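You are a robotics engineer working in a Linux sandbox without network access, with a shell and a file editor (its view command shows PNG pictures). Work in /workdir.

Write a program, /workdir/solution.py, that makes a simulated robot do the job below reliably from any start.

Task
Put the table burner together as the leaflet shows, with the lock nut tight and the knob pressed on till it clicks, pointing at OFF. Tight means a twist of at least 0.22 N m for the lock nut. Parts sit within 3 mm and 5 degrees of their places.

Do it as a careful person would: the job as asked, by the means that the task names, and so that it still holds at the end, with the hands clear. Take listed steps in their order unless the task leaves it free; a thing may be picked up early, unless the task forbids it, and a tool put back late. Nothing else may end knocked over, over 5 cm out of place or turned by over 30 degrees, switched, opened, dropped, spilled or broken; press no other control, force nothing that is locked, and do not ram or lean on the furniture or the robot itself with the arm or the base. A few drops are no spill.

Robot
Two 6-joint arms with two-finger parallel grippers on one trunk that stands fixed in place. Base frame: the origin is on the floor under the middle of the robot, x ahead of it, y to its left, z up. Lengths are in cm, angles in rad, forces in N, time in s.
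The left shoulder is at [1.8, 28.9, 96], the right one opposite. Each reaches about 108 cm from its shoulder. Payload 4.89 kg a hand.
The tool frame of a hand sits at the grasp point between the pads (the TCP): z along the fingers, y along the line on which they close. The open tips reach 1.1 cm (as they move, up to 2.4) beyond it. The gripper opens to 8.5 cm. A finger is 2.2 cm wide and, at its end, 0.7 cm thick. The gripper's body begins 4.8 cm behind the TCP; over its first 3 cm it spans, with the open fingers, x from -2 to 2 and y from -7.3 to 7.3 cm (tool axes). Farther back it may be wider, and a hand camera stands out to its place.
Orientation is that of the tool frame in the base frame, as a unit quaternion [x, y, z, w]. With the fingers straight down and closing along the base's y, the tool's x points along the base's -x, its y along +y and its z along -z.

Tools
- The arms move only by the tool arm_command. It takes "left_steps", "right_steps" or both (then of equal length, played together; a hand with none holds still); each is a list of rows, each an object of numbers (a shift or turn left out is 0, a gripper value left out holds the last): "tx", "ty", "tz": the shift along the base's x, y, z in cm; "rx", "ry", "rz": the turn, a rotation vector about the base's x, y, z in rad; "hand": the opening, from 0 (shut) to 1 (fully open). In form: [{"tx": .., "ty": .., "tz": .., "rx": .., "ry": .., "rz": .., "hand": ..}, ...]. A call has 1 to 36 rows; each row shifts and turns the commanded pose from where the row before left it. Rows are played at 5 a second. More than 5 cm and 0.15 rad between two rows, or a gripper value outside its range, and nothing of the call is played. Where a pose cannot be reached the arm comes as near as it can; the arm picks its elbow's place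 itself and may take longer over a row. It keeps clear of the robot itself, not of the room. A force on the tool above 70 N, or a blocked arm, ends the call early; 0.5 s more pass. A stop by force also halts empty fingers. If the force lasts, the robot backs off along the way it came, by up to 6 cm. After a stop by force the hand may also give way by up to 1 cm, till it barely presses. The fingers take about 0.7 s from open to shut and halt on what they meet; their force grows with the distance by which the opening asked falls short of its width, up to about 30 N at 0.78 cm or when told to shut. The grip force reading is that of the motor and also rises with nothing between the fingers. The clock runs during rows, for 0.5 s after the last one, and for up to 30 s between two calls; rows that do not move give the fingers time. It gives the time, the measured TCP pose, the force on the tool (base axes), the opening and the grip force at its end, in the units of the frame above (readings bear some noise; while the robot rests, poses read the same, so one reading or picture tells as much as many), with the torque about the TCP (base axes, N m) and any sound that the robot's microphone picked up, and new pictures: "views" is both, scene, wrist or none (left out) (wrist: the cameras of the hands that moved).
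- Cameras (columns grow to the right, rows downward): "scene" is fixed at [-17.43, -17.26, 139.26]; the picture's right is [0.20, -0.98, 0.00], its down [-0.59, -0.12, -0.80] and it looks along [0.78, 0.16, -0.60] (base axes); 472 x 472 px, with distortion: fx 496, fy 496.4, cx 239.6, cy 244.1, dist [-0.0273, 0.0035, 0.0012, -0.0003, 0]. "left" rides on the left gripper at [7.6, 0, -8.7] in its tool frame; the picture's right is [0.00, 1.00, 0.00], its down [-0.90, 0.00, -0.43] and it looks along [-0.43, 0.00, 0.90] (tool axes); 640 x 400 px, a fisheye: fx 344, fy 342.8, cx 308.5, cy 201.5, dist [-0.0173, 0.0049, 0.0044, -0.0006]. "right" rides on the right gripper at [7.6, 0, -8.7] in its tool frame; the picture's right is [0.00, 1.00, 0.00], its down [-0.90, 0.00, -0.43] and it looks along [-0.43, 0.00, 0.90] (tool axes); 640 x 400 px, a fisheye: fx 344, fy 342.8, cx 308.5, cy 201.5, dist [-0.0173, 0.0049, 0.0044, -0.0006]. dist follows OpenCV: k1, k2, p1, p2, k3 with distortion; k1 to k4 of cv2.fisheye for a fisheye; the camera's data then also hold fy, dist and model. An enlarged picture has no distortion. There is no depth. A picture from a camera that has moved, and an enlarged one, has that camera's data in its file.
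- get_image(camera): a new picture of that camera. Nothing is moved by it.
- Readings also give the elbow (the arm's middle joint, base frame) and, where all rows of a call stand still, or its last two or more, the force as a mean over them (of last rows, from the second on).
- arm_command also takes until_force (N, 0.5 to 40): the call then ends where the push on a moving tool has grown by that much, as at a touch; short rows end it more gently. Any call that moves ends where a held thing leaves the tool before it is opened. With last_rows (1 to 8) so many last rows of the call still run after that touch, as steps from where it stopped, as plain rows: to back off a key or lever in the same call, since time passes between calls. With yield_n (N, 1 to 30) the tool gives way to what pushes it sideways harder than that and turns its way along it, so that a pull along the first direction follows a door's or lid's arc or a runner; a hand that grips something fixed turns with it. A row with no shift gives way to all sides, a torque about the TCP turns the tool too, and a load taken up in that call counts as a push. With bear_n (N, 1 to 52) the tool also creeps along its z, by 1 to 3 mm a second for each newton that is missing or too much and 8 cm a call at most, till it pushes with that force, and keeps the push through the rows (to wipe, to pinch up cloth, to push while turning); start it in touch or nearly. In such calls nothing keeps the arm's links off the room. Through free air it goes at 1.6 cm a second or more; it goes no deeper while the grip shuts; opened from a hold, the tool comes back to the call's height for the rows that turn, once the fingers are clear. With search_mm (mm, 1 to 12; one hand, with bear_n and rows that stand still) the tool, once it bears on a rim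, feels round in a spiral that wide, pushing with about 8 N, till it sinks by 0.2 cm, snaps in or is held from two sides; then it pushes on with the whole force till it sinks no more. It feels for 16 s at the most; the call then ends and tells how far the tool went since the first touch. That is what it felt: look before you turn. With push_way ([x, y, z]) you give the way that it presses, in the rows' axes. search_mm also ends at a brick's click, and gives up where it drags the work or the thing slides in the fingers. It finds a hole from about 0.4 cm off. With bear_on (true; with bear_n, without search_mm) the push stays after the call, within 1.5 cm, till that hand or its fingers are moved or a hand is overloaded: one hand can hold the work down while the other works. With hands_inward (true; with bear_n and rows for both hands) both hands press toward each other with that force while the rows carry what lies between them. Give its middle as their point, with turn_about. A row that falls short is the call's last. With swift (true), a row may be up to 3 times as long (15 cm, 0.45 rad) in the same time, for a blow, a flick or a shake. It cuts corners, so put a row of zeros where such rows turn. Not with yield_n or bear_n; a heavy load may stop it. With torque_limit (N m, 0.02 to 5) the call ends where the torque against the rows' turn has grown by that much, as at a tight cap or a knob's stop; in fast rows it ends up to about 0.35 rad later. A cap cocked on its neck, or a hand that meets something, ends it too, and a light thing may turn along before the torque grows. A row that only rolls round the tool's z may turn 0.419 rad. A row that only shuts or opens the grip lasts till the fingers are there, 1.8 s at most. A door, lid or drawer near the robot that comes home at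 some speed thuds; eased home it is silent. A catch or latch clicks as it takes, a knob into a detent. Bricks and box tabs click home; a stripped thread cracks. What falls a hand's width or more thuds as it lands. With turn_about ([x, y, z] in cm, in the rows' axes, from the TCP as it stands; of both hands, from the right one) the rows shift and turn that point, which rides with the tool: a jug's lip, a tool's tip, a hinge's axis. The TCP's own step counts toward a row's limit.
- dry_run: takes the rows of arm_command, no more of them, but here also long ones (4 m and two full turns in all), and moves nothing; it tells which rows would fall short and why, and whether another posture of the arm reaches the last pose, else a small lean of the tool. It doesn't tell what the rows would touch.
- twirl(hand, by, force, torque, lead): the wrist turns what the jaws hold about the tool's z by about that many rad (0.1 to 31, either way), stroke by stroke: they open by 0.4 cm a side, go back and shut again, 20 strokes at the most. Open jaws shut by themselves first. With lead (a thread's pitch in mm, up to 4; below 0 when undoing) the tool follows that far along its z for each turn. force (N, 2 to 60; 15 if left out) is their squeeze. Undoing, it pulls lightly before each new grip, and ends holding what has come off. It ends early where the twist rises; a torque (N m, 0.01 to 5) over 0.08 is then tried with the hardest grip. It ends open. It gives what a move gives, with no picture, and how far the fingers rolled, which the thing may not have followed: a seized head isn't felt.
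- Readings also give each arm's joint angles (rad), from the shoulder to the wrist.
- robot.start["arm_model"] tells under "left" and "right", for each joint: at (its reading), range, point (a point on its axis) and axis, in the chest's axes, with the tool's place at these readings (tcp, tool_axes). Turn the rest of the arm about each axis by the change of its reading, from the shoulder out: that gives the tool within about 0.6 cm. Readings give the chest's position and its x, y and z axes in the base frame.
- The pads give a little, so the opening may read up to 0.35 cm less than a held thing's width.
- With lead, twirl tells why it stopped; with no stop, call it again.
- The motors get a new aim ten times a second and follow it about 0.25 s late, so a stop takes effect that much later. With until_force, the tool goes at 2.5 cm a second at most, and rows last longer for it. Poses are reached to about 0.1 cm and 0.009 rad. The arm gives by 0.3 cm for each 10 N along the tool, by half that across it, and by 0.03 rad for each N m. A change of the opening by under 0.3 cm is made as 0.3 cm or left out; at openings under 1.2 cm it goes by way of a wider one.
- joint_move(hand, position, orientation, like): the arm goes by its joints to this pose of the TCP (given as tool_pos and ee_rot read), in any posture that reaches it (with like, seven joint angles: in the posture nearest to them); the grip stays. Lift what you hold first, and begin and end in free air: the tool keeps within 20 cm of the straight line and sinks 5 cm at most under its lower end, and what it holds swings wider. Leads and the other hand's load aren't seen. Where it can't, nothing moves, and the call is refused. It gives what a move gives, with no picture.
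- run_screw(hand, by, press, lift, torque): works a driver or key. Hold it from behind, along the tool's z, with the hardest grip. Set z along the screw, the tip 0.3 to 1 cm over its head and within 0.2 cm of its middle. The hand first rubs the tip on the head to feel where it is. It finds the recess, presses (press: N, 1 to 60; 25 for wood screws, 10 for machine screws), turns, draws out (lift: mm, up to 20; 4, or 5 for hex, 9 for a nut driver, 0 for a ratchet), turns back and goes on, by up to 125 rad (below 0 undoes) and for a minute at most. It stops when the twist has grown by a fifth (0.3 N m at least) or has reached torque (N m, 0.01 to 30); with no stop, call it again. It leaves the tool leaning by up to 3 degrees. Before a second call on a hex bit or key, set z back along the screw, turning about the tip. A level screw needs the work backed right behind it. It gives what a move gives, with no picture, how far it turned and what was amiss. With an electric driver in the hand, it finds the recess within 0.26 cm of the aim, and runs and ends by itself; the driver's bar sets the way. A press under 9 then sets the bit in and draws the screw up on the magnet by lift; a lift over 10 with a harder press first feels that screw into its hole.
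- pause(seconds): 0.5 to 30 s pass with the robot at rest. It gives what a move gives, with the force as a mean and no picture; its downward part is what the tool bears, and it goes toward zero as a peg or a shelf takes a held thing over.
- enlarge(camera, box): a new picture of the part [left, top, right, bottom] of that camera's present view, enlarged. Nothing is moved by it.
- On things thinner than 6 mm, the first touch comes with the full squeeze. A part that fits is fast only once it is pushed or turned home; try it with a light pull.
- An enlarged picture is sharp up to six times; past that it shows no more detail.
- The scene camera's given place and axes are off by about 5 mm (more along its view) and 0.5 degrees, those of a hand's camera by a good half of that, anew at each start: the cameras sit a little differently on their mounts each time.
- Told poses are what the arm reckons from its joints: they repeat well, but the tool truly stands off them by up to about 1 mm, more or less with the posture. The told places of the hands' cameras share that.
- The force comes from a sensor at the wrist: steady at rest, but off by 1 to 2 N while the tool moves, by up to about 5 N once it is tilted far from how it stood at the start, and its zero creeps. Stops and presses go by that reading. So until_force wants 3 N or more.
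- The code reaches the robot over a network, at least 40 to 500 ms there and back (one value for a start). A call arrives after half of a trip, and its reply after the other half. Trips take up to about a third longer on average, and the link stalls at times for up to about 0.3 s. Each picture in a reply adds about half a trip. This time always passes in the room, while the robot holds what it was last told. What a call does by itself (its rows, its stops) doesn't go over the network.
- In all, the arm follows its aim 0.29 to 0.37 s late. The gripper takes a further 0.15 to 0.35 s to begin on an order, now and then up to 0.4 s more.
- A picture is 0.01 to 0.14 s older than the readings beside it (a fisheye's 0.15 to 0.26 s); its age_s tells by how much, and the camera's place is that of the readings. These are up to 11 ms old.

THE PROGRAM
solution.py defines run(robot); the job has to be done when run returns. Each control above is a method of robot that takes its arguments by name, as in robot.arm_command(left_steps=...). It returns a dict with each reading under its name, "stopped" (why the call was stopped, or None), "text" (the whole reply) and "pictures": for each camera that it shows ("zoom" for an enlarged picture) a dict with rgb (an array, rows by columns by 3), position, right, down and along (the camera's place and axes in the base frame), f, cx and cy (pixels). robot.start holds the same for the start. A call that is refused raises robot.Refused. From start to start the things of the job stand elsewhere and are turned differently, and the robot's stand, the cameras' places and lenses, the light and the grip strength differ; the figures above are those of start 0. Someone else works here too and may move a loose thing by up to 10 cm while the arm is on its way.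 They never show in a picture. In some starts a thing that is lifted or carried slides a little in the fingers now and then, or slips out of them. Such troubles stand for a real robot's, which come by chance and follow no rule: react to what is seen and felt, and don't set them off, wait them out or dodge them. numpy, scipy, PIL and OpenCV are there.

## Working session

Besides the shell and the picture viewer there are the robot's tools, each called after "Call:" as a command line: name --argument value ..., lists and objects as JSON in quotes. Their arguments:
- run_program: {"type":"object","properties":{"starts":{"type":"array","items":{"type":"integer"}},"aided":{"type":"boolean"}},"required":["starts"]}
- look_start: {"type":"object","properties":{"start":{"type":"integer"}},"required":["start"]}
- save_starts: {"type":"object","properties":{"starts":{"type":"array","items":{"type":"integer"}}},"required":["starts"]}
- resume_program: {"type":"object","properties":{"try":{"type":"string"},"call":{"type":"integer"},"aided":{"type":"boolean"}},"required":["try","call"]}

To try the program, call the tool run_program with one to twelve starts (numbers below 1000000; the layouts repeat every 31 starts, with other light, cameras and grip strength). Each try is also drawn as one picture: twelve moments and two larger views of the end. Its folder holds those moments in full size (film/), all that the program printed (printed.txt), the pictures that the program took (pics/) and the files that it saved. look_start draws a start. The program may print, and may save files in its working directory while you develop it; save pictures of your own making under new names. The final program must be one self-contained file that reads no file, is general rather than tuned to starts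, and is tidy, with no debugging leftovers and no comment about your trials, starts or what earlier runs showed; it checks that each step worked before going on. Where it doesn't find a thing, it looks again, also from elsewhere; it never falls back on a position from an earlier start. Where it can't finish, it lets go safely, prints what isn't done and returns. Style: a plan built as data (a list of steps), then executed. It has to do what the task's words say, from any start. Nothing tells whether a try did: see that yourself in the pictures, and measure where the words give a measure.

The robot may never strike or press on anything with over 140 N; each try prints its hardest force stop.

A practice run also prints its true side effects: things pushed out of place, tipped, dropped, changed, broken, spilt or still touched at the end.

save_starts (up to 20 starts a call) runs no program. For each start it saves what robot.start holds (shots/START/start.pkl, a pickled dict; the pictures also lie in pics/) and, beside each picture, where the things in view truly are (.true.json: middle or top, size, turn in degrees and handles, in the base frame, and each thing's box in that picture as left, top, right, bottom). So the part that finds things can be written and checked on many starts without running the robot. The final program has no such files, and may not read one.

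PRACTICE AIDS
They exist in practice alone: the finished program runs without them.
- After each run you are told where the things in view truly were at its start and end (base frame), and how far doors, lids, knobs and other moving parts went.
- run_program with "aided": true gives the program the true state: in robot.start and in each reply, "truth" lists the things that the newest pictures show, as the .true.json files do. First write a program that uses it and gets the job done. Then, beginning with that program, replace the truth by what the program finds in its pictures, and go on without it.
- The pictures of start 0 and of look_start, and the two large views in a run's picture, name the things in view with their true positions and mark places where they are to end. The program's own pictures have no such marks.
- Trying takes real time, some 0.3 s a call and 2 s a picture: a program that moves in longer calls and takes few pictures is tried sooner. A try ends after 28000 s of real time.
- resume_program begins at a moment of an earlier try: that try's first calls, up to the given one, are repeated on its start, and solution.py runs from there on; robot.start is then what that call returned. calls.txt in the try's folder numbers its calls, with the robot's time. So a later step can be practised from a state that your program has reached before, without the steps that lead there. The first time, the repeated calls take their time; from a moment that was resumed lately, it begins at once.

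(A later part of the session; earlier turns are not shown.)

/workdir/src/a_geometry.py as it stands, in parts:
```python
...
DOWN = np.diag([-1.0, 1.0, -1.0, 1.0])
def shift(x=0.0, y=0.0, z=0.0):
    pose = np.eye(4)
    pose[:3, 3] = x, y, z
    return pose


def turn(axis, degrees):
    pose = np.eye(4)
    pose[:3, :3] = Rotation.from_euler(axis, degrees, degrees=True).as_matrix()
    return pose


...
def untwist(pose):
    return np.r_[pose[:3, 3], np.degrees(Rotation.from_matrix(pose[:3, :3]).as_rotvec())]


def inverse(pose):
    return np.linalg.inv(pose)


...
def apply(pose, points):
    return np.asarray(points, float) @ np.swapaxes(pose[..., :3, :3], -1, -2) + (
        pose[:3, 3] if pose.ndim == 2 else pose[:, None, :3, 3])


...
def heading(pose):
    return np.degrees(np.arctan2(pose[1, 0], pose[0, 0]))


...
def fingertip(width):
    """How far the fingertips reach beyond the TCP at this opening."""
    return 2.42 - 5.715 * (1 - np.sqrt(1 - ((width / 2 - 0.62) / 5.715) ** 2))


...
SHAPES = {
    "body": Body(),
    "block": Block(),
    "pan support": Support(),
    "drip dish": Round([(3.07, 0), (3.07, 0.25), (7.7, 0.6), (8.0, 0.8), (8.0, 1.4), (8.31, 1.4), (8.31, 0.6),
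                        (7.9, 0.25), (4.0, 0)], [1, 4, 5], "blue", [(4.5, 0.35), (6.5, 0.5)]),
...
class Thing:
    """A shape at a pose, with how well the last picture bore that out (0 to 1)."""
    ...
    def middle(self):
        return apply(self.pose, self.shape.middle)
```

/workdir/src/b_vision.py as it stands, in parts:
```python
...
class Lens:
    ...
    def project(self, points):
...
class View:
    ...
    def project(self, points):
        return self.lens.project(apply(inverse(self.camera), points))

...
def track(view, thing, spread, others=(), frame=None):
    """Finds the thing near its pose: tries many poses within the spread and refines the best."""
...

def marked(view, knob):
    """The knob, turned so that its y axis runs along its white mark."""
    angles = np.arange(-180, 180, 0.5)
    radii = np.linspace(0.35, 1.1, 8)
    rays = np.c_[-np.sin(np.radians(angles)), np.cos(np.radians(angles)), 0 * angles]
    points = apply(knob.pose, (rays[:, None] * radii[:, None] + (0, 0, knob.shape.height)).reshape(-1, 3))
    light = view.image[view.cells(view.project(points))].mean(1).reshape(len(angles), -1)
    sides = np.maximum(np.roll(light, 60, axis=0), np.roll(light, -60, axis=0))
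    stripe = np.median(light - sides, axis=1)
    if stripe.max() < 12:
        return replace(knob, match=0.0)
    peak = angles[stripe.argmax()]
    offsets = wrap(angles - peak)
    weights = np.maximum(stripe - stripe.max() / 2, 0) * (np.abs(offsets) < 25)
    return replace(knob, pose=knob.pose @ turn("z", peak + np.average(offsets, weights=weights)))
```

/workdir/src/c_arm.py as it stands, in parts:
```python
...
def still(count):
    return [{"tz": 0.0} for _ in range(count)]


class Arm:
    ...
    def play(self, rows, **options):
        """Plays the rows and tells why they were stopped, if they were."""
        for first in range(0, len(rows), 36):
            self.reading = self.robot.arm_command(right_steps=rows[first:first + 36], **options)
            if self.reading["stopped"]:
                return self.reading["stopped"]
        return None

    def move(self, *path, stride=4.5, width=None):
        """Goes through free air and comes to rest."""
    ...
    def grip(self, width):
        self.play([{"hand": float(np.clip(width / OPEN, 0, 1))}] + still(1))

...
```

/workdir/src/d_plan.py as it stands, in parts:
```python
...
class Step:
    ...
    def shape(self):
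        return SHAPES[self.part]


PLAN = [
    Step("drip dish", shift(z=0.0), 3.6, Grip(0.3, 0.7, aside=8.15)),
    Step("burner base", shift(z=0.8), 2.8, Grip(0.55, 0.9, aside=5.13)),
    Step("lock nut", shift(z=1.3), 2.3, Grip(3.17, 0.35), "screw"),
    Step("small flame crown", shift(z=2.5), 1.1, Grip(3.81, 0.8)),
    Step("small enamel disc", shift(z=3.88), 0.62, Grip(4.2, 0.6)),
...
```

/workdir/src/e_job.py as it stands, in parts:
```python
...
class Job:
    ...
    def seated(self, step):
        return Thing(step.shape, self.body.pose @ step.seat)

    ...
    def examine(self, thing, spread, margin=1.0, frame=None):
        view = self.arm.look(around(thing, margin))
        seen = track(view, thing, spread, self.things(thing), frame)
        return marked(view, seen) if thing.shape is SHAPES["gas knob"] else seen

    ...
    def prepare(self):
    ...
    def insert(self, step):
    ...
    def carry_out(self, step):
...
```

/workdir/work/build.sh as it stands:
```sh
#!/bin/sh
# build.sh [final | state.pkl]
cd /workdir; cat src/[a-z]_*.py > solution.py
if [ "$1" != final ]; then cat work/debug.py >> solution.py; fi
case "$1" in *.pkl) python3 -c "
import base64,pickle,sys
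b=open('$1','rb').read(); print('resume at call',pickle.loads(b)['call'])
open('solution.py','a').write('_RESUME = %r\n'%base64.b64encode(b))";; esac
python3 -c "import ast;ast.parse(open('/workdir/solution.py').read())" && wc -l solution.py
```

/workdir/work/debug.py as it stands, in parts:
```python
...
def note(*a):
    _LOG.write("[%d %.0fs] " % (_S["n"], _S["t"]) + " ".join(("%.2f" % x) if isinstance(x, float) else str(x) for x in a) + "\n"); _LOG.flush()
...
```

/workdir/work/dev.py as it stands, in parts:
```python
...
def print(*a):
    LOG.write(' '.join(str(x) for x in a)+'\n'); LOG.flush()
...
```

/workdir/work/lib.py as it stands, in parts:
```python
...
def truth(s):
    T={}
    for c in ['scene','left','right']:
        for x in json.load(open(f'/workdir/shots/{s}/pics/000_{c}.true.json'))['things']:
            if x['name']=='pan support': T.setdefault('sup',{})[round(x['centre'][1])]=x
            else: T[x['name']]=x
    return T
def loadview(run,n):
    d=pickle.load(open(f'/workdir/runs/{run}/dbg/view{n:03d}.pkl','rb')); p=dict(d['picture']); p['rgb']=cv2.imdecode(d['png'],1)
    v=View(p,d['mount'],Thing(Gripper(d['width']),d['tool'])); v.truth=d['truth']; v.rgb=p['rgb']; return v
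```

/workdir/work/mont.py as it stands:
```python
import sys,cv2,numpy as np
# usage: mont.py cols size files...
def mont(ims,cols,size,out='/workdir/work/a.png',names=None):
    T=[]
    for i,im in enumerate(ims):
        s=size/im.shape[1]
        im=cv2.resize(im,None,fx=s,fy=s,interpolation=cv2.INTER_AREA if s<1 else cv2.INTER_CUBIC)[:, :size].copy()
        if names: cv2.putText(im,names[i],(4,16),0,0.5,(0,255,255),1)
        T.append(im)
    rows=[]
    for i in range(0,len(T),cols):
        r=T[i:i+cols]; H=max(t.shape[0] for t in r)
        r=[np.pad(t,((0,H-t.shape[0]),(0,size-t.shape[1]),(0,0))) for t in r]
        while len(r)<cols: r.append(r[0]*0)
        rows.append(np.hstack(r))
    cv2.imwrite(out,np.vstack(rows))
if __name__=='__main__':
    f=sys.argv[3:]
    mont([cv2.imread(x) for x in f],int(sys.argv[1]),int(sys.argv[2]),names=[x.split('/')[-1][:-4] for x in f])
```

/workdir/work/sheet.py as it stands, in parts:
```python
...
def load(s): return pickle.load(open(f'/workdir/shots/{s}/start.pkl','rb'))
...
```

View /workdir/work/a.png

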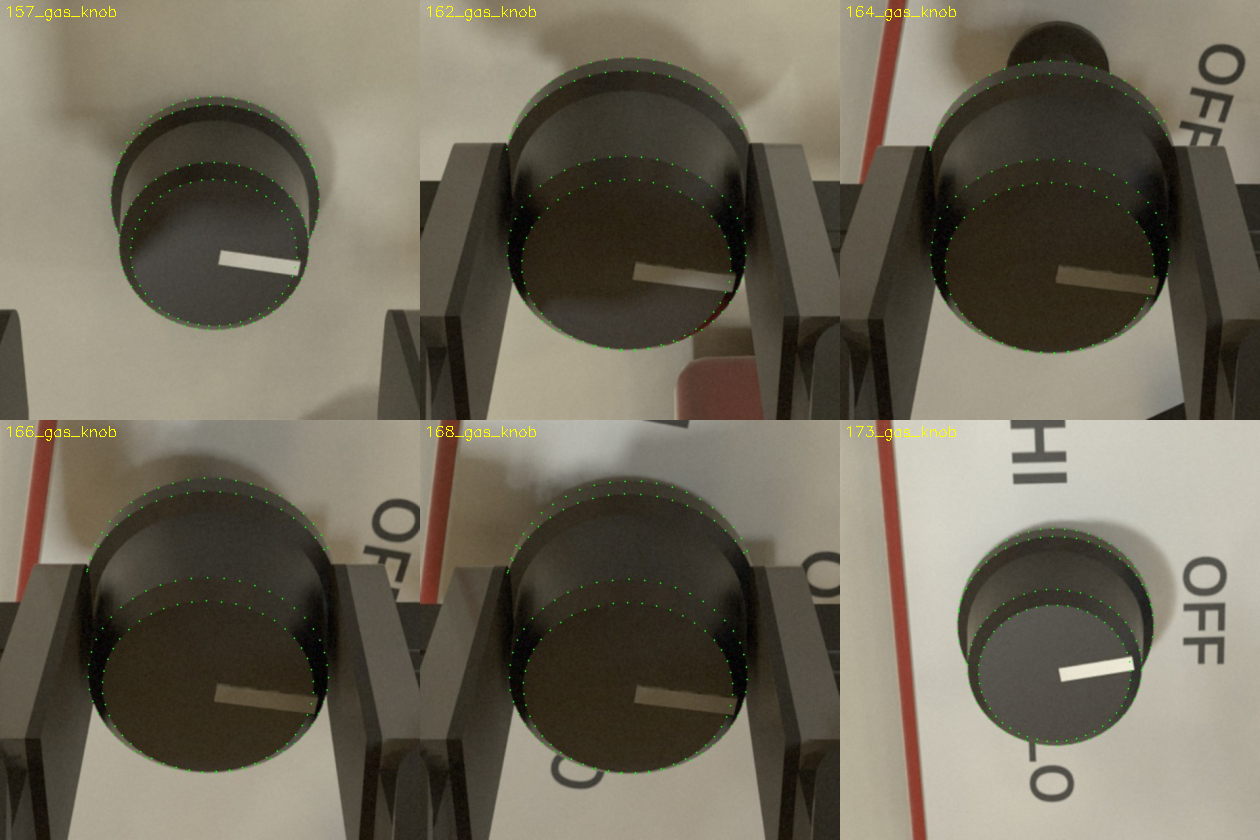

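```bash
cd /workdir && python3 - <<'E'
import re
s=open('src/b_vision.py').read()
i=s.index('def marked(view, knob):')
s=s[:i]+'''def marked(view, knob):
    """The knob, turned so that its y axis runs along its white mark."""
    along = np.linspace(0.3, 1.1, 17)

    def light(poses, across):
        x, y = np.meshgrid(across, along)
        points = np.c_[x.ravel(), y.ravel(), np.full(x.size, knob.shape.height)]
        at = view.project(apply(poses, points)).astype(np.float32).reshape(-1, len(across), 2)
        values = cv2.remap(view.image.mean(2), at[..., 0], at[..., 1], cv2.INTER_LINEAR)
        return values.reshape(poses.shape[:-2] + x.shape)

    poses = np.array([knob.pose @ turn("z", angle) for angle in range(0, 360, 2)])
    values = light(poses, (-0.25, 0.0, 0.25))
    stripe = np.median(values[..., 1] - np.maximum(values[..., 0], values[..., 2]), axis=1)
    if stripe.max() < 8:
        return replace(knob, match=0.0)
    pose, across = poses[stripe.argmax()], np.linspace(-0.25, 0.25, 51)
    values = light(pose, across)
    low, high = np.median(values, axis=1, keepdims=True), values.max(1, keepdims=True)
    weights = np.clip((values - low) / (high - low + 1e-6) - 0.3, 0, 0.4) + 1e-9
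    slope = np.polyfit(along, weights @ across / weights.sum(1), 1)[0]
    return replace(knob, pose=pose @ turn("z", -np.degrees(np.arctan(slope))))
'''
open('src/b_vision.py','w').write(s)
E
cat > work/t_knob.py <<'E'
import sys; sys.path.insert(0,'/workdir/work')
from lib import *
for n,th,sp,ot,r,fr in pickle.load(open('/workdir/runs/011_start1/dbg/tracks.pkl','rb')):
    if th[0]=='gas knob':
        v=loadview('011_start1',n); k=marked(v,Thing(SHAPES[r[0]],r[1],r[2]))
        print(n,heading(k.pose),k.match,[t['yaw'] for t in v.truth if t['name']=='gas knob'])
E
python3 work/t_knob.py
cat > solution.py <<'E'
import numpy as np
def run(robot):
    def show(tag, r):
        print(tag, r["right_tool_pos"], r["right_ft_force"], r["right_wrist_torque"], r["right_width"], r["stopped"], [l for l in r["text"].split("\n") if "heard" in l], [(t["centre"], t["yaw"]) for t in (r.get("truth") or []) if "knob" in t["name"]])
    r = robot.arm_command(right_steps=[{"tz": 0}], views="wrist"); show("0", r)
    p = np.array(r["right_tool_pos"]); d = np.array([56.91, -16.95, 88]) - p
    r = robot.arm_command(right_steps=[dict(tx=d[0]/4, ty=d[1]/4, tz=d[2]/4, rz=0.19/4, hand=0.55)]*4 + [dict(tz=-4.7/4)]*4 + [dict(tz=0)], views="wrist"); show("over", r)
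    r = robot.arm_command(right_steps=[dict(hand=0), dict(tz=0)], views="wrist"); show("grip", r)
    for i in range(4):
        r = robot.arm_command(right_steps=[dict(rz=-0.02)]*2 + [dict(tz=0)]*2, torque_limit=0.15, views="wrist"); show("turn", r)
    r = robot.arm_command(right_steps=[dict(tz=0.05)]*3 + [dict(tz=0)]*2, views="wrist"); show("pull", r)
    r = robot.arm_command(right_steps=[dict(hand=0.55), dict(tz=0)], views="wrist"); show("open", r)
    r = robot.arm_command(right_steps=[dict(tz=1)]*6+[dict(tz=0)]*5, views="wrist"); show("up", r)
E
```

```text
157 -8.977582532782018 0.8841351843962709 [-9.0]
162 -10.572340093294597 0.8871265066155094 [-9.0]
164 5.625223123191973 0.886475634729419 [6.0]
166 3.7969473649103977 0.8598618819078537 [4.0]
168 4.404238040370556 0.849522869144014 [5.0]
173 10.504130134226878 0.9401163666804377 [11.0]
```

Call:
resume_program --try "011_start1" --call 173 --aided true

```text
start 1: the program crashed; ended at 484 s after 2 calls; force stops 1, the hardest at 86 N; side effects: none; picture: runs/012_start1/film.png
truly, at the start (base frame, cm): burner body middle [56.5, -5.4, 78.8], turned 2.0 degrees; pan support middle [89.8, -19.9, 78.1], turned 174.0 degrees; pan support middle [90.2, -15.5, 78.1], turned 174.0 degrees; pan support middle [90.6, -11.1, 78.1], turned 174.0 degrees; pan support middle [91.1, -6.7, 78.1], turned 174.0 degrees; drip dish middle [31.6, 2.2, 74.7], turned 4.0 degrees; burner base middle [29.1, -18.9, 75.0], turned -11.0 degrees; small flame crown middle [74.5, -18.7, 75.0], turned -16.0 degrees; small enamel disc middle [80.9, -19.5, 74.7], turned 5.0 degrees; large flame crown middle [79.6, 6.0, 75.0], turned -1.0 degrees; enamel ring middle [76.8, -8.0, 74.7], turned -2.0 degrees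; lock nut middle [41.2, -12.7, 74.6], turned 8.0 degrees; gas knob middle [40.3, -21.3, 75.1], turned -9.0 degrees; leaflet middle [49.9, 24.6, 87.3], turned 0.0 degrees; drying block middle [89.1, -13.2, 75.2], turned -6.0 degrees
truly, at the end (base frame, cm): burner body middle [56.5, -5.4, 78.8], turned 2.0 degrees; pan support middle [89.8, -19.9, 78.1], turned 174.0 degrees; pan support middle [90.2, -15.5, 78.1], turned 174.0 degrees; pan support middle [90.6, -11.1, 78.1], turned 174.0 degrees; pan support middle [91.1, -6.7, 78.1], turned 174.0 degrees; drip dish middle [56.6, -4.2, 80.7], turned 5.0 degrees; burner base middle [56.5, -4.2, 81.8], turned -13.0 degrees; small flame crown middle [56.5, -4.1, 83.5], turned -16.0 degrees; small enamel disc middle [56.5, -4.1, 84.6], turned 6.0 degrees; large flame crown middle [56.5, -4.2, 83.1], turned -1.0 degrees; enamel ring middle [76.8, -7.9, 74.7], turned -2.0 degrees; lock nut middle [56.5, -4.2, 81.9], turned -7.0 degrees; gas knob middle [40.3, -21.3, 75.1], turned -9.0 degrees; drying block middle [89.1, -13.2, 75.2], turned -6.0 degrees; tomato pizza slice middle [101.0, -17.0, 74.8], turned 3.0 degrees; spinach pizza slice middle [101.0, -3.5, 74.8], turned -3.0 degrees
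0 [77.4, -17.66, 96.64] [-0.3, 0.1, -0.6] [-0.01, -0.06, -0.02] 8.52 None [] [([40.3, -21.3, 75.1], -9.0)]
Traceback (most recent call last):
  File "solution.py", line 7, in run
    r = robot.arm_command(right_steps=[dict(tx=d[0]/4, ty=d[1]/4, tz=d[2]/4, rz=0.19/4, hand=0.55)]*4 + [dict(tz=-4.7/4)]*4 + [dict(tz=0)], views="wrist"); show("over", r)
Refused: row 1 steps farther than a row can; nothing moved
```

```bash
cd /workdir && wc -l runs/011_start1/calls.txt runs/012_start1/calls.txt runs/010_start1/calls.txt; sed -n '115,128p;168,176p' runs/011_start1/calls.txt | cut -c1-200; echo; sed -n '115,180p' runs/012_start1/calls.txt | cut -c1-160
```

```text
  246 runs/011_start1/calls.txt
  174 runs/012_start1/calls.txt
  171 runs/010_start1/calls.txt
  591 total
115 381.3 s arm_command
116 381.5 s enlarge
117 383.9 s arm_command
118 386.0 s arm_command
119 387.7 s arm_command
120 387.9 s enlarge
121 389.1 s arm_command
122 393.1 s arm_command
123 393.3 s enlarge
124 395.6 s arm_command
125 397.5 s arm_command
126 399.4 s arm_command
127 401.8 s arm_command
128 402.1 s enlarge
168 475.4 s enlarge
169 478.2 s arm_command
170 480.3 s arm_command
171 482.4 s arm_command
172 484.4 s arm_command
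173 484.6 s enlarge
174 485.6 s dry_run
175 490.2 s arm_command
176 490.4 s enlarge

115 381.3 s arm_command
116 381.5 s enlarge
117 383.9 s arm_command
118 386.0 s arm_command
119 387.7 s arm_command
120 387.9 s enlarge
121 389.1 s arm_command
122 393.1 s arm_command
123 393.3 s enlarge
124 395.6 s arm_command
125 397.5 s arm_command
126 399.4 s arm_command
127 401.8 s arm_command
128 402.1 s enlarge
129 407.3 s arm_command
130 407.7 s enlarge
131 410.6 s arm_command
132 410.8 s enlarge
133 413.8 s arm_command
134 414.0 s enlarge
135 416.7 s arm_command
136 418.8 s arm_command
137 421.2 s arm_command
138 421.4 s enlarge
139 426.1 s arm_command
140 426.4 s enlarge
141 428.7 s arm_command
142 430.4 s arm_command
143 432.1 s arm_command
144 434.4 s arm_command
145 434.6 s enlarge
146 437.1 s arm_command
147 437.3 s enlarge
148 440.5 s arm_command
149 440.7 s enlarge
150 443.7 s arm_command
151 443.9 s enlarge
152 446.9 s arm_command
153 449.0 s arm_command
154 451.3 s arm_command
155 451.5 s enlarge
156 455.4 s arm_command
157 455.6 s enlarge
158 458.0 s arm_command
159 458.9 s arm_command
160 461.0 s arm_command
161 463.2 s arm_command
162 463.5 s enlarge
163 467.4 s arm_command
164 467.6 s enlarge
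165 469.8 s arm_command
166 470.1 s enlarge
167 473.4 s arm_command
168 473.7 s enlarge
169 476.6 s arm_command
170 478.5 s arm_command
171 480.6 s arm_command
172 482.5 s arm_command
173 482.7 s enlarge
174 483.9 s arm_command
```

```bash
cd /workdir && work/build.sh runs/010_start1/dbg/state05.pkl && cat >> solution.py <<'E'
def _run(robot):
    job = Job(robot); job.prepare(); arm = job.arm
    step = PLAN[7]
    job.carry_out(step)
    seat = job.seated(step)
    def look():
        k = job.examine(seat, (0.2, 0.2, 0.3, 0, 0, 0)); note("knob", untwist(inverse(seat.pose) @ k.pose)); return k
    k = look()
    grasp = k.pose @ shift(z=0.9 + fingertip(3.3)) @ DOWN
    arm.move(shift(z=4) @ grasp, grasp, width=4.6); arm.grip(0); look()
    for i in range(4):
        arm.play([dict(rz=-0.02)] * 2 + still(2), torque_limit=0.15); look()
    arm.play([dict(tz=0.05)] * 4 + still(2)); look()
    arm.play([dict(tz=-0.05)] * 4 + still(2))
    arm.grip(4.6); arm.move(shift(z=6) @ arm.pose); look()
E
```

```text
resume at call 120
1091 solution.py
```

Call:
resume_program --try "010_start1" --call 120 --aided true

```text
start 1: the program ran to its end; ended at 446 s after 37 calls; force stops 0; side effects: none; picture: runs/013_start1/film.png
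truly, at the start (base frame, cm): burner body middle [56.5, -5.4, 78.8], turned 2.0 degrees; pan support middle [89.8, -19.9, 78.1], turned 174.0 degrees; pan support middle [90.2, -15.5, 78.1], turned 174.0 degrees; pan support middle [90.6, -11.1, 78.1], turned 174.0 degrees; pan support middle [91.1, -6.7, 78.1], turned 174.0 degrees; drip dish middle [31.6, 2.2, 74.7], turned 4.0 degrees; burner base middle [29.1, -18.9, 75.0], turned -11.0 degrees; small flame crown middle [74.5, -18.7, 75.0], turned -16.0 degrees; small enamel disc middle [80.9, -19.5, 74.7], turned 5.0 degrees; large flame crown middle [79.6, 6.0, 75.0], turned -1.0 degrees; enamel ring middle [76.8, -8.0, 74.7], turned -2.0 degrees; lock nut middle [41.2, -12.7, 74.6], turned 8.0 degrees; gas knob middle [40.3, -21.3, 75.1], turned -9.0 degrees; leaflet middle [49.9, 24.6, 87.3], turned 0.0 degrees; drying block middle [89.1, -13.2, 75.2], turned -6.0 degrees
truly, at the end (base frame, cm): burner body middle [56.5, -5.4, 78.8], turned 2.0 degrees; pan support middle [89.8, -19.9, 78.1], turned 174.0 degrees; pan support middle [90.2, -15.5, 78.1], turned 174.0 degrees; pan support middle [90.6, -11.1, 78.1], turned 174.0 degrees; pan support middle [91.1, -6.7, 78.1], turned 174.0 degrees; drip dish middle [56.6, -4.1, 80.7], turned 5.0 degrees; burner base middle [56.5, -4.2, 81.8], turned -13.0 degrees; small flame crown middle [56.5, -4.2, 83.5], turned -16.0 degrees; small enamel disc middle [56.5, -4.2, 84.6], turned 5.0 degrees; large flame crown middle [79.6, 6.0, 75.0], turned -1.0 degrees; enamel ring middle [76.8, -8.0, 74.7], turned -2.0 degrees; lock nut middle [56.5, -4.2, 81.9], turned -7.0 degrees; gas knob middle [56.9, -17.0, 81.4], turned 1.0 degrees; drying block middle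 [89.1, -13.2, 75.2], turned -6.0 degrees; leaflet middle [49.9, 24.6, 87.3], turned 0.0 degrees
```

```bash
cd /workdir && cut -c1-260 runs/013_start1/log.txt
```

```text
[121 389s]     arm_command 1   [53.79, -4.15, 97.65] F [0.4, -0.3, -0.6] M [0.04, 0.05, 0.0] w 8.52 0.00 
[121 389s] ==== STEP 7 gas knob
[122 393s]     arm_command 10  [4.63] [40.31, -21.32, 81.59] F [0.6, -0.1, -0.3] M [0.0, 0.07, 0.01] w 4.64 0.00 
[123 393s] track gas knob at [ 40.26 -21.26  74.03] lean 0.0 head -11.2 change [-0.04  0.04  0.01  0.    0.    0.  ] match 0.89 colour 0.89 0.5s ('TRUE', [40.3, -21.3, 75.1], [74.0, 76.3], -9.0, 0)
[124 395s]     arm_command 3   [40.26, -21.23, 79.18] F [0.0, 0.2, 0.0] M [-0.03, 0.0, 0.01] w 4.64 0.00 
[125 397s]     arm_command 6 {'until_force': 5.0}  [40.26, -21.29, 77.07] F [0.1, -0.3, -0.5] M [0.04, 0.02, 0.02] w 4.64 0.10 
[126 399s]     arm_command 2  [0.0] [40.26, -21.29, 77.08] F [0.1, -0.3, -0.4] M [0.05, 0.02, 0.02] w 3.36 27.80 
[127 401s]     arm_command 7   [40.22, -21.29, 80.04] F [-0.2, -0.1, -0.9] M [0.02, -0.02, 0.0] w 3.36 28.00 
[128 401s] track gas knob at [ 40.24 -21.29  77.02] lean 0.1 head -9.0 change [ 0.02 -0.03  0.03  0.1   0.03  0.  ] match 0.89 colour 0.39 0.6s ('TRUE', [40.2, -21.3, 78.1], [77.0, 79.3], -9.0, 0)
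[129 405s]     arm_command 11   [56.9, -17.01, 86.42] F [0.1, -0.1, -0.4] M [0.02, 0.0, 0.01] w 3.36 27.70 
[130 405s] track gas knob at [ 56.87 -16.99  83.38] lean 0.2 head 1.8 change [-0.06  0.01 -0.02  0.    0.09  0.  ] match 0.87 colour 0.11 0.6s ('TRUE', [56.9, -17.0, 84.5], [83.3, 85.7], 0.0, 0)
[131 408s]     arm_command 3   [56.86, -16.96, 84.98] F [0.2, -0.3, -0.5] M [0.04, 0.02, 0.01] w 3.36 28.40 
[132 408s] track gas knob at [ 56.87 -16.96  81.95] lean 0.4 head 1.6 change [ 0.05  0.01  0.    0.03  0.08 -0.  ] match 0.87 colour 0.06 0.5s ('TRUE', [56.9, -17.0, 83.1], [81.9, 84.2], 2.0, 0)
[133 411s]     arm_command 8 {'until_force': 5.0}  [56.89, -16.99, 83.4] F [0.4, 0.5, 1.1] M [0.03, 0.05, 0.01] w 3.36 27.70 stopped in row 8 (right hand): the force on the tool changed by as much as was asked; the commanded pose now lies on the row's line, as
[133 411s] gap gas knob [ 0.03  0.    0.14 -0.09 -0.07  0.17]
[134 411s] track gas knob at [ 56.91 -16.96  80.37] lean 0.3 head 2.0 change [-0.01  0.01  0.01 -0.09 -0.09  0.  ] match 0.83 colour 0.17 0.6s ('TRUE', [56.9, -17.0, 81.5], [80.3, 82.6], 2.0, 0)
[134 411s] gap seen [ 0.02  0.02  0.15 -0.18 -0.16  0.41]
[135 414s]     arm_command 7 {'until_force': 30}  [57.03, -16.94, 82.59] F [-1.9, -1.6, 18.4] M [0.01, 0.06, -0.06] w 3.28 27.70 heard: snap
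[135 414s] gap gas knob [ 0.16  0.08 -0.66  0.05 -0.15 -0.28]
[136 416s]     arm_command 2  [4.23] [57.03, -16.95, 82.59] F [0.2, -0.2, -0.3] M [0.02, 0.02, 0.01] w 4.28 0.00 
[137 419s]     arm_command 6   [56.87, -16.98, 85.78] F [0.2, 0.0, -0.4] M [0.0, 0.02, -0.01] w 4.28 0.10 
[138 420s]     arm_command 4  [8.53] [54.23, -17.02, 94.33] F [0.3, -0.3, -0.5] M [0.05, 0.04, 0.0] w 8.48 0.20 
[139 420s] track gas knob at [ 56.93 -16.92  80.26] lean 0.1 head 1.8 change [ 0.04  0.06  0.04  0.07  0.05 -0.  ] match 0.92 colour 1.00 0.5s ('TRUE', [56.9, -17.0, 81.4], [80.2, 82.5], 8.0, 0)
[139 420s] confirm gas knob [0.04 0.06 0.04 0.08 0.04 6.21] 0.92
[140 420s] track gas knob at [ 56.94 -16.93  80.27] lean 0.1 head 1.8 change [ 0.04  0.06  0.04 -0.    0.   -0.  ] match 0.91 colour 1.00 0.4s ('TRUE', [56.9, -17.0, 81.4], [80.2, 82.5], 8.0, 0)
[140 420s] knob [0.04 0.06 0.04 0.   0.   6.2 ]
[141 424s]     arm_command 5  [4.6] [56.95, -16.92, 83.53] F [0.5, -0.2, 0.1] M [0.03, 0.06, 0.01] w 4.60 0.10 
[142 426s]     arm_command 2  [0.0] [56.96, -16.94, 83.53] F [0.8, -1.0, 0.1] M [-0.02, 0.09, 0.01] w 3.24 27.80 
[143 426s] track gas knob at [ 56.9  -16.94  80.25] lean 0.1 head 1.8 change [ 0.01  0.04  0.02 -0.    0.   -0.  ] match 0.83 colour 0.11 0.5s ('TRUE', [56.9, -17.0, 81.4], [80.2, 82.5], 8.0, 0)
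[143 426s] knob [ 0.01  0.04  0.02 -0.    0.    6.14]
[144 428s]     arm_command 4 {'torque_limit': 0.15}  [56.96, -16.94, 83.53] F [0.1, -0.7, 0.3] M [0.09, 0.01, -0.06] w 3.24 27.80 stopped in row 3 (right hand): the torque grew by the amount asked; the commanded pose is now the measured one
[145 428s] track gas knob at [ 56.91 -16.95  80.24] lean 0.1 head 1.8 change [ 0.02  0.03  0.01 -0.    0.   -0.  ] match 0.85 colour 0.11 0.5s ('TRUE', [56.9, -17.0, 81.4], [80.2, 82.5], 7.0, 0)
[145 428s] knob [0.02 0.03 0.01 0.   0.   6.12]
[146 431s]     arm_command 4 {'torque_limit': 0.15}  [56.96, -16.94, 83.53] F [0.4, -0.1, -0.1] M [0.01, 0.06, 0.06] w 3.24 28.00 
[147 431s] track gas knob at [ 56.88 -16.94  80.24] lean 0.1 head 1.8 change [-0.01  0.04  0.01 -0.    0.   -0.  ] match 0.87 colour 0.28 0.5s ('TRUE', [56.9, -17.0, 81.4], [80.2, 82.5], 5.0, 0)
[147 431s] knob [-0.01  0.04  0.01  0.    0.    3.21]
[148 434s]     arm_command 4 {'torque_limit': 0.15}  [56.96, -16.95, 83.53] F [0.2, -0.6, 0.3] M [0.05, 0.03, 0.05] w 3.24 28.30 
[149 434s] track gas knob at [ 56.92 -16.93  80.24] lean 0.1 head 1.8 change [ 0.02  0.06  0.02 -0.    0.   -0.  ] match 0.90 colour 0.28 0.6s ('TRUE', [56.9, -17.0, 81.4], [80.2, 82.5], 2.0, 0)
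[149 434s] knob [ 0.02  0.06  0.02 -0.    0.    1.55]
[150 436s]     arm_command 4 {'torque_limit': 0.15}  [56.96, -16.95, 83.53] F [0.0, 0.1, -0.1] M [-0.01, 0.0, -0.01] w 3.24 27.90 stopped in row 4 (right hand): the torque grew by the amount asked; the commanded pose is now the measured one
[151 436s] track gas knob at [ 56.91 -16.95  80.25] lean 0.1 head 1.8 change [ 0.02  0.03  0.02 -0.    0.   -0.  ] match 0.87 colour 0.28 0.5s ('TRUE', [56.9, -17.0, 81.4], [80.2, 82.5], 1.0, 0)
[151 436s] knob [ 0.02  0.03  0.02 -0.    0.    0.43]
[152 440s]     arm_command 6   [56.96, -16.95, 83.53] F [0.1, 0.1, -6.4] M [0.01, -0.01, 0.02] w 3.24 27.80 
[153 440s] track gas knob at [ 56.91 -16.95  80.25] lean 0.1 head 1.8 change [ 0.01  0.03  0.02 -0.    0.   -0.  ] match 0.87 colour 0.33 0.5s ('TRUE', [56.9, -17.0, 81.4], [80.2, 82.5], 1.0, 0)
[153 440s] knob [ 0.01  0.03  0.02 -0.    0.    0.77]
[154 443s]     arm_command 6   [56.96, -16.95, 83.53] F [0.0, -0.1, 0.0] M [0.0, 0.07, 0.01] w 3.24 27.40 
[155 444s]     arm_command 2  [4.6] [56.96, -16.95, 83.53] F [0.2, -0.1, -0.3] M [0.0, 0.03, 0.01] w 4.56 0.00 
[156 446s]     arm_command 4   [56.9, -16.92, 89.52] F [-0.1, 0.0, -0.7] M [0.01, 0.0, -0.01] w 4.56 0.00 
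[157 446s] track gas knob at [ 56.91 -16.94  80.24] lean 0.1 head 1.8 change [ 0.02  0.05  0.01 -0.    0.   -0.  ] match 0.88 colour 0.78 0.6s ('TRUE', [56.9, -17.0, 81.4], [80.2, 82.5], 1.0, 0)
[157 446s] knob [ 0.02  0.05  0.01  0.    0.   -1.08]
[157 446s] END
```

```bash
cd /workdir && grep -h -A3 "twirl" runs/010_start1/log.txt | cut -c1-520; grep -h -B3 -A6 "left the tool" runs/009*/log.txt runs/010*/log.txt | cut -c1-250; python3 - <<'E'
import sys; sys.path.insert(0,'work')
from lib import *
for s in range(31):
    T=truth(s); b=T['burner body']; l=T.get('leaflet')
    print(s, b['centre'][:2], b['yaw'], l and (l['centre'], l['yaw'], l['tilt']), T.get('drying block',{}).get('centre'))
import pickle
st=pickle.load(open('shots/0/start.pkl','rb')); print(st['arm_model']['right'])
E
```

```text
[80 217s]     twirl 0 {'hand': 'right', 'by': 31, 'lead': 1.5, 'torque': 0.33}  [56.5, -4.18, 84.52] F [0.1, 0.0, -0.2] M [0.0, 0.0, 0.01] w 4.76 0.10 fingers rolled: 17.977 | strokes: 7
[81 283s]     twirl 0 {'hand': 'right', 'by': 31, 'lead': 1.5, 'torque': 0.33}  [56.46, -4.17, 84.27] F [0.2, -0.4, -0.3] M [0.05, 0.03, 0.01] w 4.72 0.10 fingers rolled: 15.708 | strokes: 6
[82 321s]     twirl 0 {'hand': 'right', 'by': 31, 'lead': 1.5, 'torque': 0.33}  [56.45, -4.19, 84.22] F [0.0, 0.2, 0.0] M [-0.02, 0.0, 0.0] w 4.64 0.10 fingers rolled: 4.398 | strokes: 4 | stopped: the twist at the wrist rose to the torque asked for
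[83 322s]     arm_command 2  [4.17] [56.45, -4.19, 84.22] F [0.3, 0.0, -0.1] M [0.0, 0.03, -0.01] w 4.16 0.00 
[84 324s]     arm_command 6   [56.41, -4.21, 88.29] F [0.2, -0.4, -0.6] M [0.05, 0.02, -0.01] w 4.16 0.00 
[85 327s]     arm_command 7  [8.53] [53.83, -4.15, 94.9] F [-0.1, -0.2, 0.0] M [0.04, -0.01, 0.0] w 8.52 0.00 
[77 137s]     arm_command 4 {'until_force': 5.0}  [40.98, -14.43, 76.69] F [-0.6, 0.1, 0.3] M [-0.04, -0.07, 0.0] w 4.60 0.10 
[78 139s]     arm_command 2  [0.0] [40.98, -14.43, 76.7] F [-0.6, 0.3, 0.6] M [-0.01, -0.07, 0.01] w 3.19 31.00 
[79 141s]     arm_command 7   [40.97, -14.45, 79.72] F [-0.1, 0.1, -1.5] M [-0.02, 0.01, -0.01] w 3.19 30.80 
[80 143s]     arm_command 15   [41.56, -14.01, 91.99] F [-0.5, -0.5, -0.8] M [0.04, -0.04, 0.01] w 0.00 23.60 stopped in row 6 (right hand): the held thing left the tool; the commanded pose is now the measured one
[80 143s] TROUBLE a move was stopped: stopped in row 6 (right hand): the held thing left the tool; the commanded pose is now the measured one
[80 143s] Traceback (most recent call last):
  File "solution.py", line 1003, in run
    _run(_Robot(robot)); note("END")
    ~~~~^^^^^^^^^^^^^^^
  File "solution.py", line 936, in run
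    job.insert(step)
--
    ~~~~~~~~~~~~~^^^^^^^^^^^^^^^^^^^^^^^^^^^^^^^^^^^^^^^^^^^^^^^^^^^^^^^^^^^^
  File "solution.py", line 649, in move
    raise Trouble(f"a move was stopped: {stopped}")
<run_path>.Trouble: a move was stopped: stopped in row 6 (right hand): the held thing left the tool; the commanded pose is now the measured one

--
[53 99s]     arm_command 5 {'until_force': 5.0}  [30.94, -19.55, 77.27] F [0.1, 0.2, -0.1] M [-0.03, 0.0, 0.01] w 1.92 0.10 
[54 101s]     arm_command 2  [0.0] [30.94, -19.55, 77.26] F [0.0, 0.1, -0.1] M [0.0, -0.03, 0.02] w 0.59 29.40 
[55 104s]     arm_command 7   [30.98, -19.54, 80.24] F [-0.4, -0.2, -2.1] M [-0.06, -0.05, 0.0] w 0.59 29.50 
[56 105s]     arm_command 17   [32.4, -18.86, 91.95] F [-0.3, 0.1, -0.3] M [-0.02, -0.04, -0.01] w 0.00 21.80 stopped in row 5 (right hand): the held thing left the tool; the commanded pose is now the measured one
[56 105s] TROUBLE a move was stopped: stopped in row 5 (right hand): the held thing left the tool; the commanded pose is now the measured one
[56 105s] Traceback (most recent call last):
  File "solution.py", line 1003, in run
    _run(_Robot(robot)); note("END")
    ~~~~^^^^^^^^^^^^^^^
  File "solution.py", line 936, in run
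    job.insert(step)
--
    ~~~~~~~~~~~~~^^^^^^^^^^^^^^^^^^^^^^^^^^^^^^^^^^^^^^^^^^^^^^^^^^^^^^^^^^^^
  File "solution.py", line 649, in move
    raise Trouble(f"a move was stopped: {stopped}")
<run_path>.Trouble: a move was stopped: stopped in row 5 (right hand): the held thing left the tool; the commanded pose is now the measured one

--
[51 97s]     arm_command 2  [0.0] [31.02, -20.3, 77.22] F [0.1, -0.5, 0.1] M [0.01, -0.08, -0.01] w 0.58 28.90 
[52 100s]     arm_command 7   [31.03, -20.25, 80.26] F [0.0, 0.0, -1.6] M [-0.09, -0.01, 0.0] w 0.58 28.70 
[53 100s] track burner base at [ 31.01 -15.15  76.97] lean 0.2 head -0.0 change [ 0.01 -0.08 -0.02 -0.08 -0.   -0.02] match 0.92 colour 0.92 0.7s ('TRUE', [31.1, -15.2, 78.0], [77.0, 79.0], 6.0, 0)
[54 102s]     arm_command 16   [34.45, -19.36, 88.29] F [-0.3, 0.3, -0.1] M [-0.06, -0.03, 0.01] w 0.00 24.40 stopped in row 5 (right hand): the held thing left the tool; the commanded pose is now the measured one
[54 102s] TROUBLE a move was stopped: stopped in row 5 (right hand): the held thing left the tool; the commanded pose is now the measured one
[54 102s] TROUBLE the burner base has slipped out of the fingers
[55 106s]     arm_command 8  [8.53] [26.66, -14.3, 97.81] F [-0.1, 0.4, 0.3] M [-0.07, -0.02, 0.0] w 8.53 0.10 
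[56 106s] search burner base [([31.6, -17.1, 73.8], 0.88), ([53.2, 29.8, 73.7], 0.43), ([53.5, 20.4, 73.8], 0.09)]
[57 106s] track burner base at [ 31.68 -17.04  73.9 ] lean 0.0 head 0.0 change [0.07 0.07 0.11 0.   0.   0.  ] match 0.82 colour 1.00 0.7s ('TRUE', [31.7, -17.2, 75.0], [74.0, 76.0], 6.0, 0)
[58 112s]     arm_command 10  [1.95] [31.69, -22.16, 81.74] F [-0.3, 0.4, 0.8] M [-0.07, -0.04, 0.0] w 1.94 0.00 
[59 112s] track burner base at [ 31.66 -17.13  73.97] lean 0.0 head 0.0 change [-0.02 -0.08  0.07  0.    0.    0.  ] match 0.85 colour 1.00 0.5s ('TRUE', [31.7, -17.2, 75.0], [74.0, 76.0], 6.0, 0)
0 [55.9, -10.0] 3.0 ([63.0, 26.5, 87.3], -6.0, 0) [89.1, 3.4, 75.2]
1 [56.5, -5.4] 2.0 ([49.9, 24.6, 87.3], 0.0, 0) [89.1, -13.2, 75.2]
2 [56.7, -7.5] -1.0 ([61.1, 24.4, 87.3], 0.0, 0) None
3 [56.9, -3.7] 4.0 ([49.2, 24.8, 87.3], 0.0, 0) None
4 [56.5, -8.3] -5.0 ([62.1, 27.4, 87.3], -6.0, 0) None
5 [57.7, -6.2] 2.0 ([61.3, 26.5, 87.3], 0.0, 0) None
6 [55.5, -4.5] -1.0 ([56.8, 25.8, 87.3], -4.0, 0) [89.3, -3.7, 75.2]
7 [55.4, -6.2] 1.0 ([58.0, 26.4, 87.3], 1.0, 0) None
8 [57.5, -4.8] 1.0 ([65.5, 25.3, 87.3], -2.0, 0) None
9 [56.2, -6.4] 4.0 ([57.1, 24.4, 87.3], 4.0, 0) None
10 [56.8, -4.3] 2.0 ([64.5, 26.9, 87.3], 0.0, 0) None
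11 [55.6, -4.7] -1.0 ([59.9, 25.5, 87.3], -6.0, 0) [88.3, 0.0, 75.2]
12 [57.1, -7.4] -4.0 ([56.0, 24.2, 87.3], 1.0, 0) [88.7, -1.3, 75.2]
13 [56.0, -4.6] -2.0 ([58.1, 26.9, 87.3], -8.0, 0) None
14 [57.2, -6.5] 5.0 ([51.6, 35.5, 81.6], -42.0, 99) None
15 [56.6, -6.1] 4.0 ([58.1, 25.2, 87.3], -7.0, 0) None
16 [58.0, -5.0] 1.0 ([66.6, 24.4, 87.3], 2.0, 0) None
17 [57.3, -7.4] 2.0 ([56.8, 26.5, 87.3], -11.0, 0) None
18 [58.0, -7.0] 1.0 ([67.0, 24.5, 87.3], -2.0, 0) None
19 [56.4, -4.1] -5.0 ([54.3, 27.3, 87.3], -8.0, 0) None
20 [57.0, -3.7] 1.0 ([64.1, 25.2, 87.3], 1.0, 0) [90.3, -2.2, 75.2]
21 [55.5, -4.6] 0.0 ([59.2, 28.2, 87.3], 6.0, 0) None
22 [57.0, -5.0] -1.0 ([64.7, 25.8, 87.3], 5.0, 0) None
23 [56.4, -4.8] -5.0 ([65.0, 27.2, 87.3], 4.0, 0) None
24 [57.6, -8.6] 0.0 ([64.9, 27.4, 87.3], -9.0, 0) None
25 [55.9, -4.4] 0.0 ([57.5, 27.6, 87.3], -3.0, 0) None
26 [55.6, -5.6] 1.0 ([66.6, 26.2, 87.3], -4.0, 0) None
27 [56.1, -5.0] 0.0 ([73.6, 39.2, 81.6], 43.0, 99) None
28 [57.2, -4.4] -3.0 ([54.3, 27.9, 87.3], -10.0, 0) None
29 [57.0, -7.1] -3.0 ([52.7, 28.3, 87.3], -6.0, 0) None
30 [58.4, -3.0] 1.0 ([82.0, 9.2, 91.6], -119.0, 16) None
{'at': [-0.23946, 0.19024, 0.0, 1.59366, 1.78425, 1.5708, -0.23963], 'range': [[-2.96706, 2.96706], [-1.65806, 1.95477], [0.0, 0.0], [0.03491, 2.86234], [-1.15192, 4.76475], [-2.96706, 2.96706], [-3.05433, 3.05433]], 'point': [[6.0, -42.0, 0.0], [9.27, -28.59, 0.0], [9.27, -28.59, 0.0], [13.98, -43.23, 41.73], [51.2, -52.32, 33.44], [54.21, -39.98, 33.44], [63.93, -42.35, 23.44]], 'axis': [[0.0, 0.0, 1.0], [0.2372, 0.9715, 0.0], [0.0, 0.0, 0.0], [0.2372, 0.9715, 0.0], [-0.2372, -0.9715, 0.0], [-0.9715, 0.2372, -0.0003], [0.0002, -0.0001, -1.0]], 'slides': [False, False, False, False, False, False, False], 'tcp': [63.93, -42.35, 9.24], 'tool_axes':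 [[-1.0, -0.0001, -0.0002], [-0.0001, 1.0, -0.0001], [0.0002, -0.0001, -1.0]]}
```

```bash
cd /workdir && python3 - <<'E'
import pickle,numpy as np
for s in (0,5,17,29):
    st=pickle.load(open(f'shots/{s}/start.pkl','rb'))
    if s==0: print(list(st.keys()))
    print(st.get('chest position'), st.get('chest_position'), st['arm_model']['right']['point'][0], st['right_tool_pos'])
E
cat > work/t_sup.py <<'E'
import sys; sys.path.insert(0,'/workdir/work')
from lib import *
un=lambda p: Thing(SHAPES[p[0]],p[1],p[2])
hold=None
for n,th,sp,ot,r,fr in pickle.load(open('/workdir/runs/011_start1/dbg/tracks.pkl','rb')):
    if th[0]=='pan support' and fr is not None:
        v=loadview('011_start1',n); tool=v.hand.pose
        if n in (181,199,216,234): hold=inverse(tool)@th[1]; print()
        t=Thing(SHAPES[th[0]],tool@hold)
        a=track(v,t,(0.02,0.08,0.02,0.5,0.2,0.5),[un(o) for o in ot],fr)
        b=track(v,t,(0.25,0.08,0.25,0.5,2,0.5),[un(o) for o in ot],fr)
        tr=min([x for x in v.truth if x['name']=='pan support'],key=lambda x:np.linalg.norm(x['centre']-t.middle()))
        print(n,'tight',untwist(inverse(t.pose)@a.pose),round(a.match,2),'loose',untwist(inverse(t.pose)@b.pose),round(b.match,2),'true-prior',np.array(tr['centre'])-apply(t.pose,(2.4,0,3.7)))
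E
python3 work/t_sup.py
```

```text
['stopped', 'text', 'time_s', 'left_tool_pos', 'left_ee_rot', 'left_ft_force', 'left_wrist_torque', 'left_width', 'left_gripper_force', 'left_joint angles', 'left_elbow', 'right_tool_pos', 'right_ee_rot', 'right_ft_force', 'right_wrist_torque', 'right_width', 'right_gripper_force', 'right_joint angles', 'right_elbow', 'chest position', 'chest axes', 'pictures', 'arm_model']
[0.0, 0.02, 96.01] None [6.0, -42.0, 0.0] [63.94, -42.34, 105.22]
[-0.03, -0.01, 96.01] None [6.0, -42.0, 0.0] [64.0, -41.86, 109.91]
[-0.01, 0.02, 96.0] None [6.0, -42.0, 0.0] [64.83, -44.59, 103.88]
[-0.0, -0.01, 96.01] None [6.0, -42.0, 0.0] [65.29, -28.22, 100.7]

181 tight [ 0.02 -0.07  0.    0.17 -0.09  0.  ] 0.88 loose [ 0.1  -0.07 -0.08  0.15 -1.01  0.17] 0.88 true-prior [-0.03 -0.07  0.05]
183 tight [ 0.04 -0.07  0.01  0.04 -0.16  0.08] 0.91 loose [ 0.15 -0.07 -0.14  0.12 -0.16  0.13] 0.95 true-prior [-0.07  0.02  0.04]
185 tight [-0.06 -0.05 -0.02  0.18  0.27  0.14] 0.87 loose [-0.06 -0.06 -0.26  0.14  0.61  0.11] 0.89 true-prior [-0.1   0.03  0.09]
187 tight [ 0.06 -0.05  0.02  0.12 -0.28  0.02] 0.91 loose [ 0.22 -0.08 -0.03  0.01 -0.54  0.15] 0.82 true-prior [-0.11 -0.04  0.08]

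199 tight [-0.01 -0.03 -0.01 -0.14  0.05  0.01] 0.87 loose [ 0.06 -0.03  0.08 -0.18 -0.28  0.1 ] 0.93 true-prior [-0.02  0.01  0.07]
201 tight [ 0.07 -0.01  0.02 -0.23 -0.31 -0.01] 0.92 loose [ 0.11 -0.01 -0.03 -0.2   0.1  -0.01] 0.95 true-prior [-0.06 -0.09  0.06]
203 tight [ 0.05 -0.    0.02 -0.   -0.22  0.02] 0.94 loose [ 0.06 -0.   -0.   -0.    0.08  0.03] 0.94 true-prior [-0.01 -0.11  0.07]
205 tight [ 0.    0.   -0.   -0.12 -0.01 -0.01] 0.84 loose [ 0.1  -0.01  0.   -0.23  0.13 -0.01] 0.86 true-prior [-0.05 -0.04  0.02]

216 tight [ 0.02  0.02  0.01 -0.08 -0.09 -0.04] 0.92 loose [ 0.02  0.02  0.01 -0.07  0.16 -0.01] 0.92 true-prior [-0.09 -0.01  0.07]
218 tight [ 0.02  0.05  0.01  0.15 -0.1  -0.03] 0.93 loose [ 0.04  0.05 -0.02  0.14 -0.09 -0.02] 0.93 true-prior [0.07 0.09 0.05]
220 tight [ 0.08  0.02  0.03  0.19 -0.36 -0.07] 0.89 loose [ 0.09  0.02  0.01  0.14  0.17 -0.08] 0.9 true-prior [0.05 0.07 0.01]
222 tight [ 0.01  0.02  0.    0.19 -0.04  0.03] 0.9 loose [-0.02  0.02 -0.01  0.17  0.51  0.04] 0.88 true-prior [0.07 0.07 0.02]

234 tight [-0.    0.    0.   -0.14 -0.    0.08] 0.96 loose [-0.01  0.    0.01 -0.14 -0.07  0.08] 0.96 true-prior [-0.12 -0.02  0.06]
236 tight [ 0.01  0.    0.   -0.03 -0.05  0.02] 0.89 loose [ 0.13  0.   -0.17  0.05  0.24  0.03] 0.93 true-prior [ 0.05 -0.09  0.07]
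238 tight [ 0.03  0.01  0.01  0.02 -0.14  0.03] 0.9 loose [ 0.16  0.02 -0.16  0.07 -0.07  0.02] 0.93 true-prior [ 0.07 -0.14  0.03]
240 tight [ 0.01  0.01 -0.   -0.12 -0.02 -0.  ] 0.83 loose [ 0.19  0.02  0.    0.03 -0.37 -0.04] 0.73 true-prior [ 0.06 -0.07  0.06]
```

```bash
cd /workdir && python3 work/mont.py 4 320 runs/011_start1/dbg/{176,181,183,185,187,191,201,208,218,226,236,244}_pan_support.jpg
```

```text
(no output)
```

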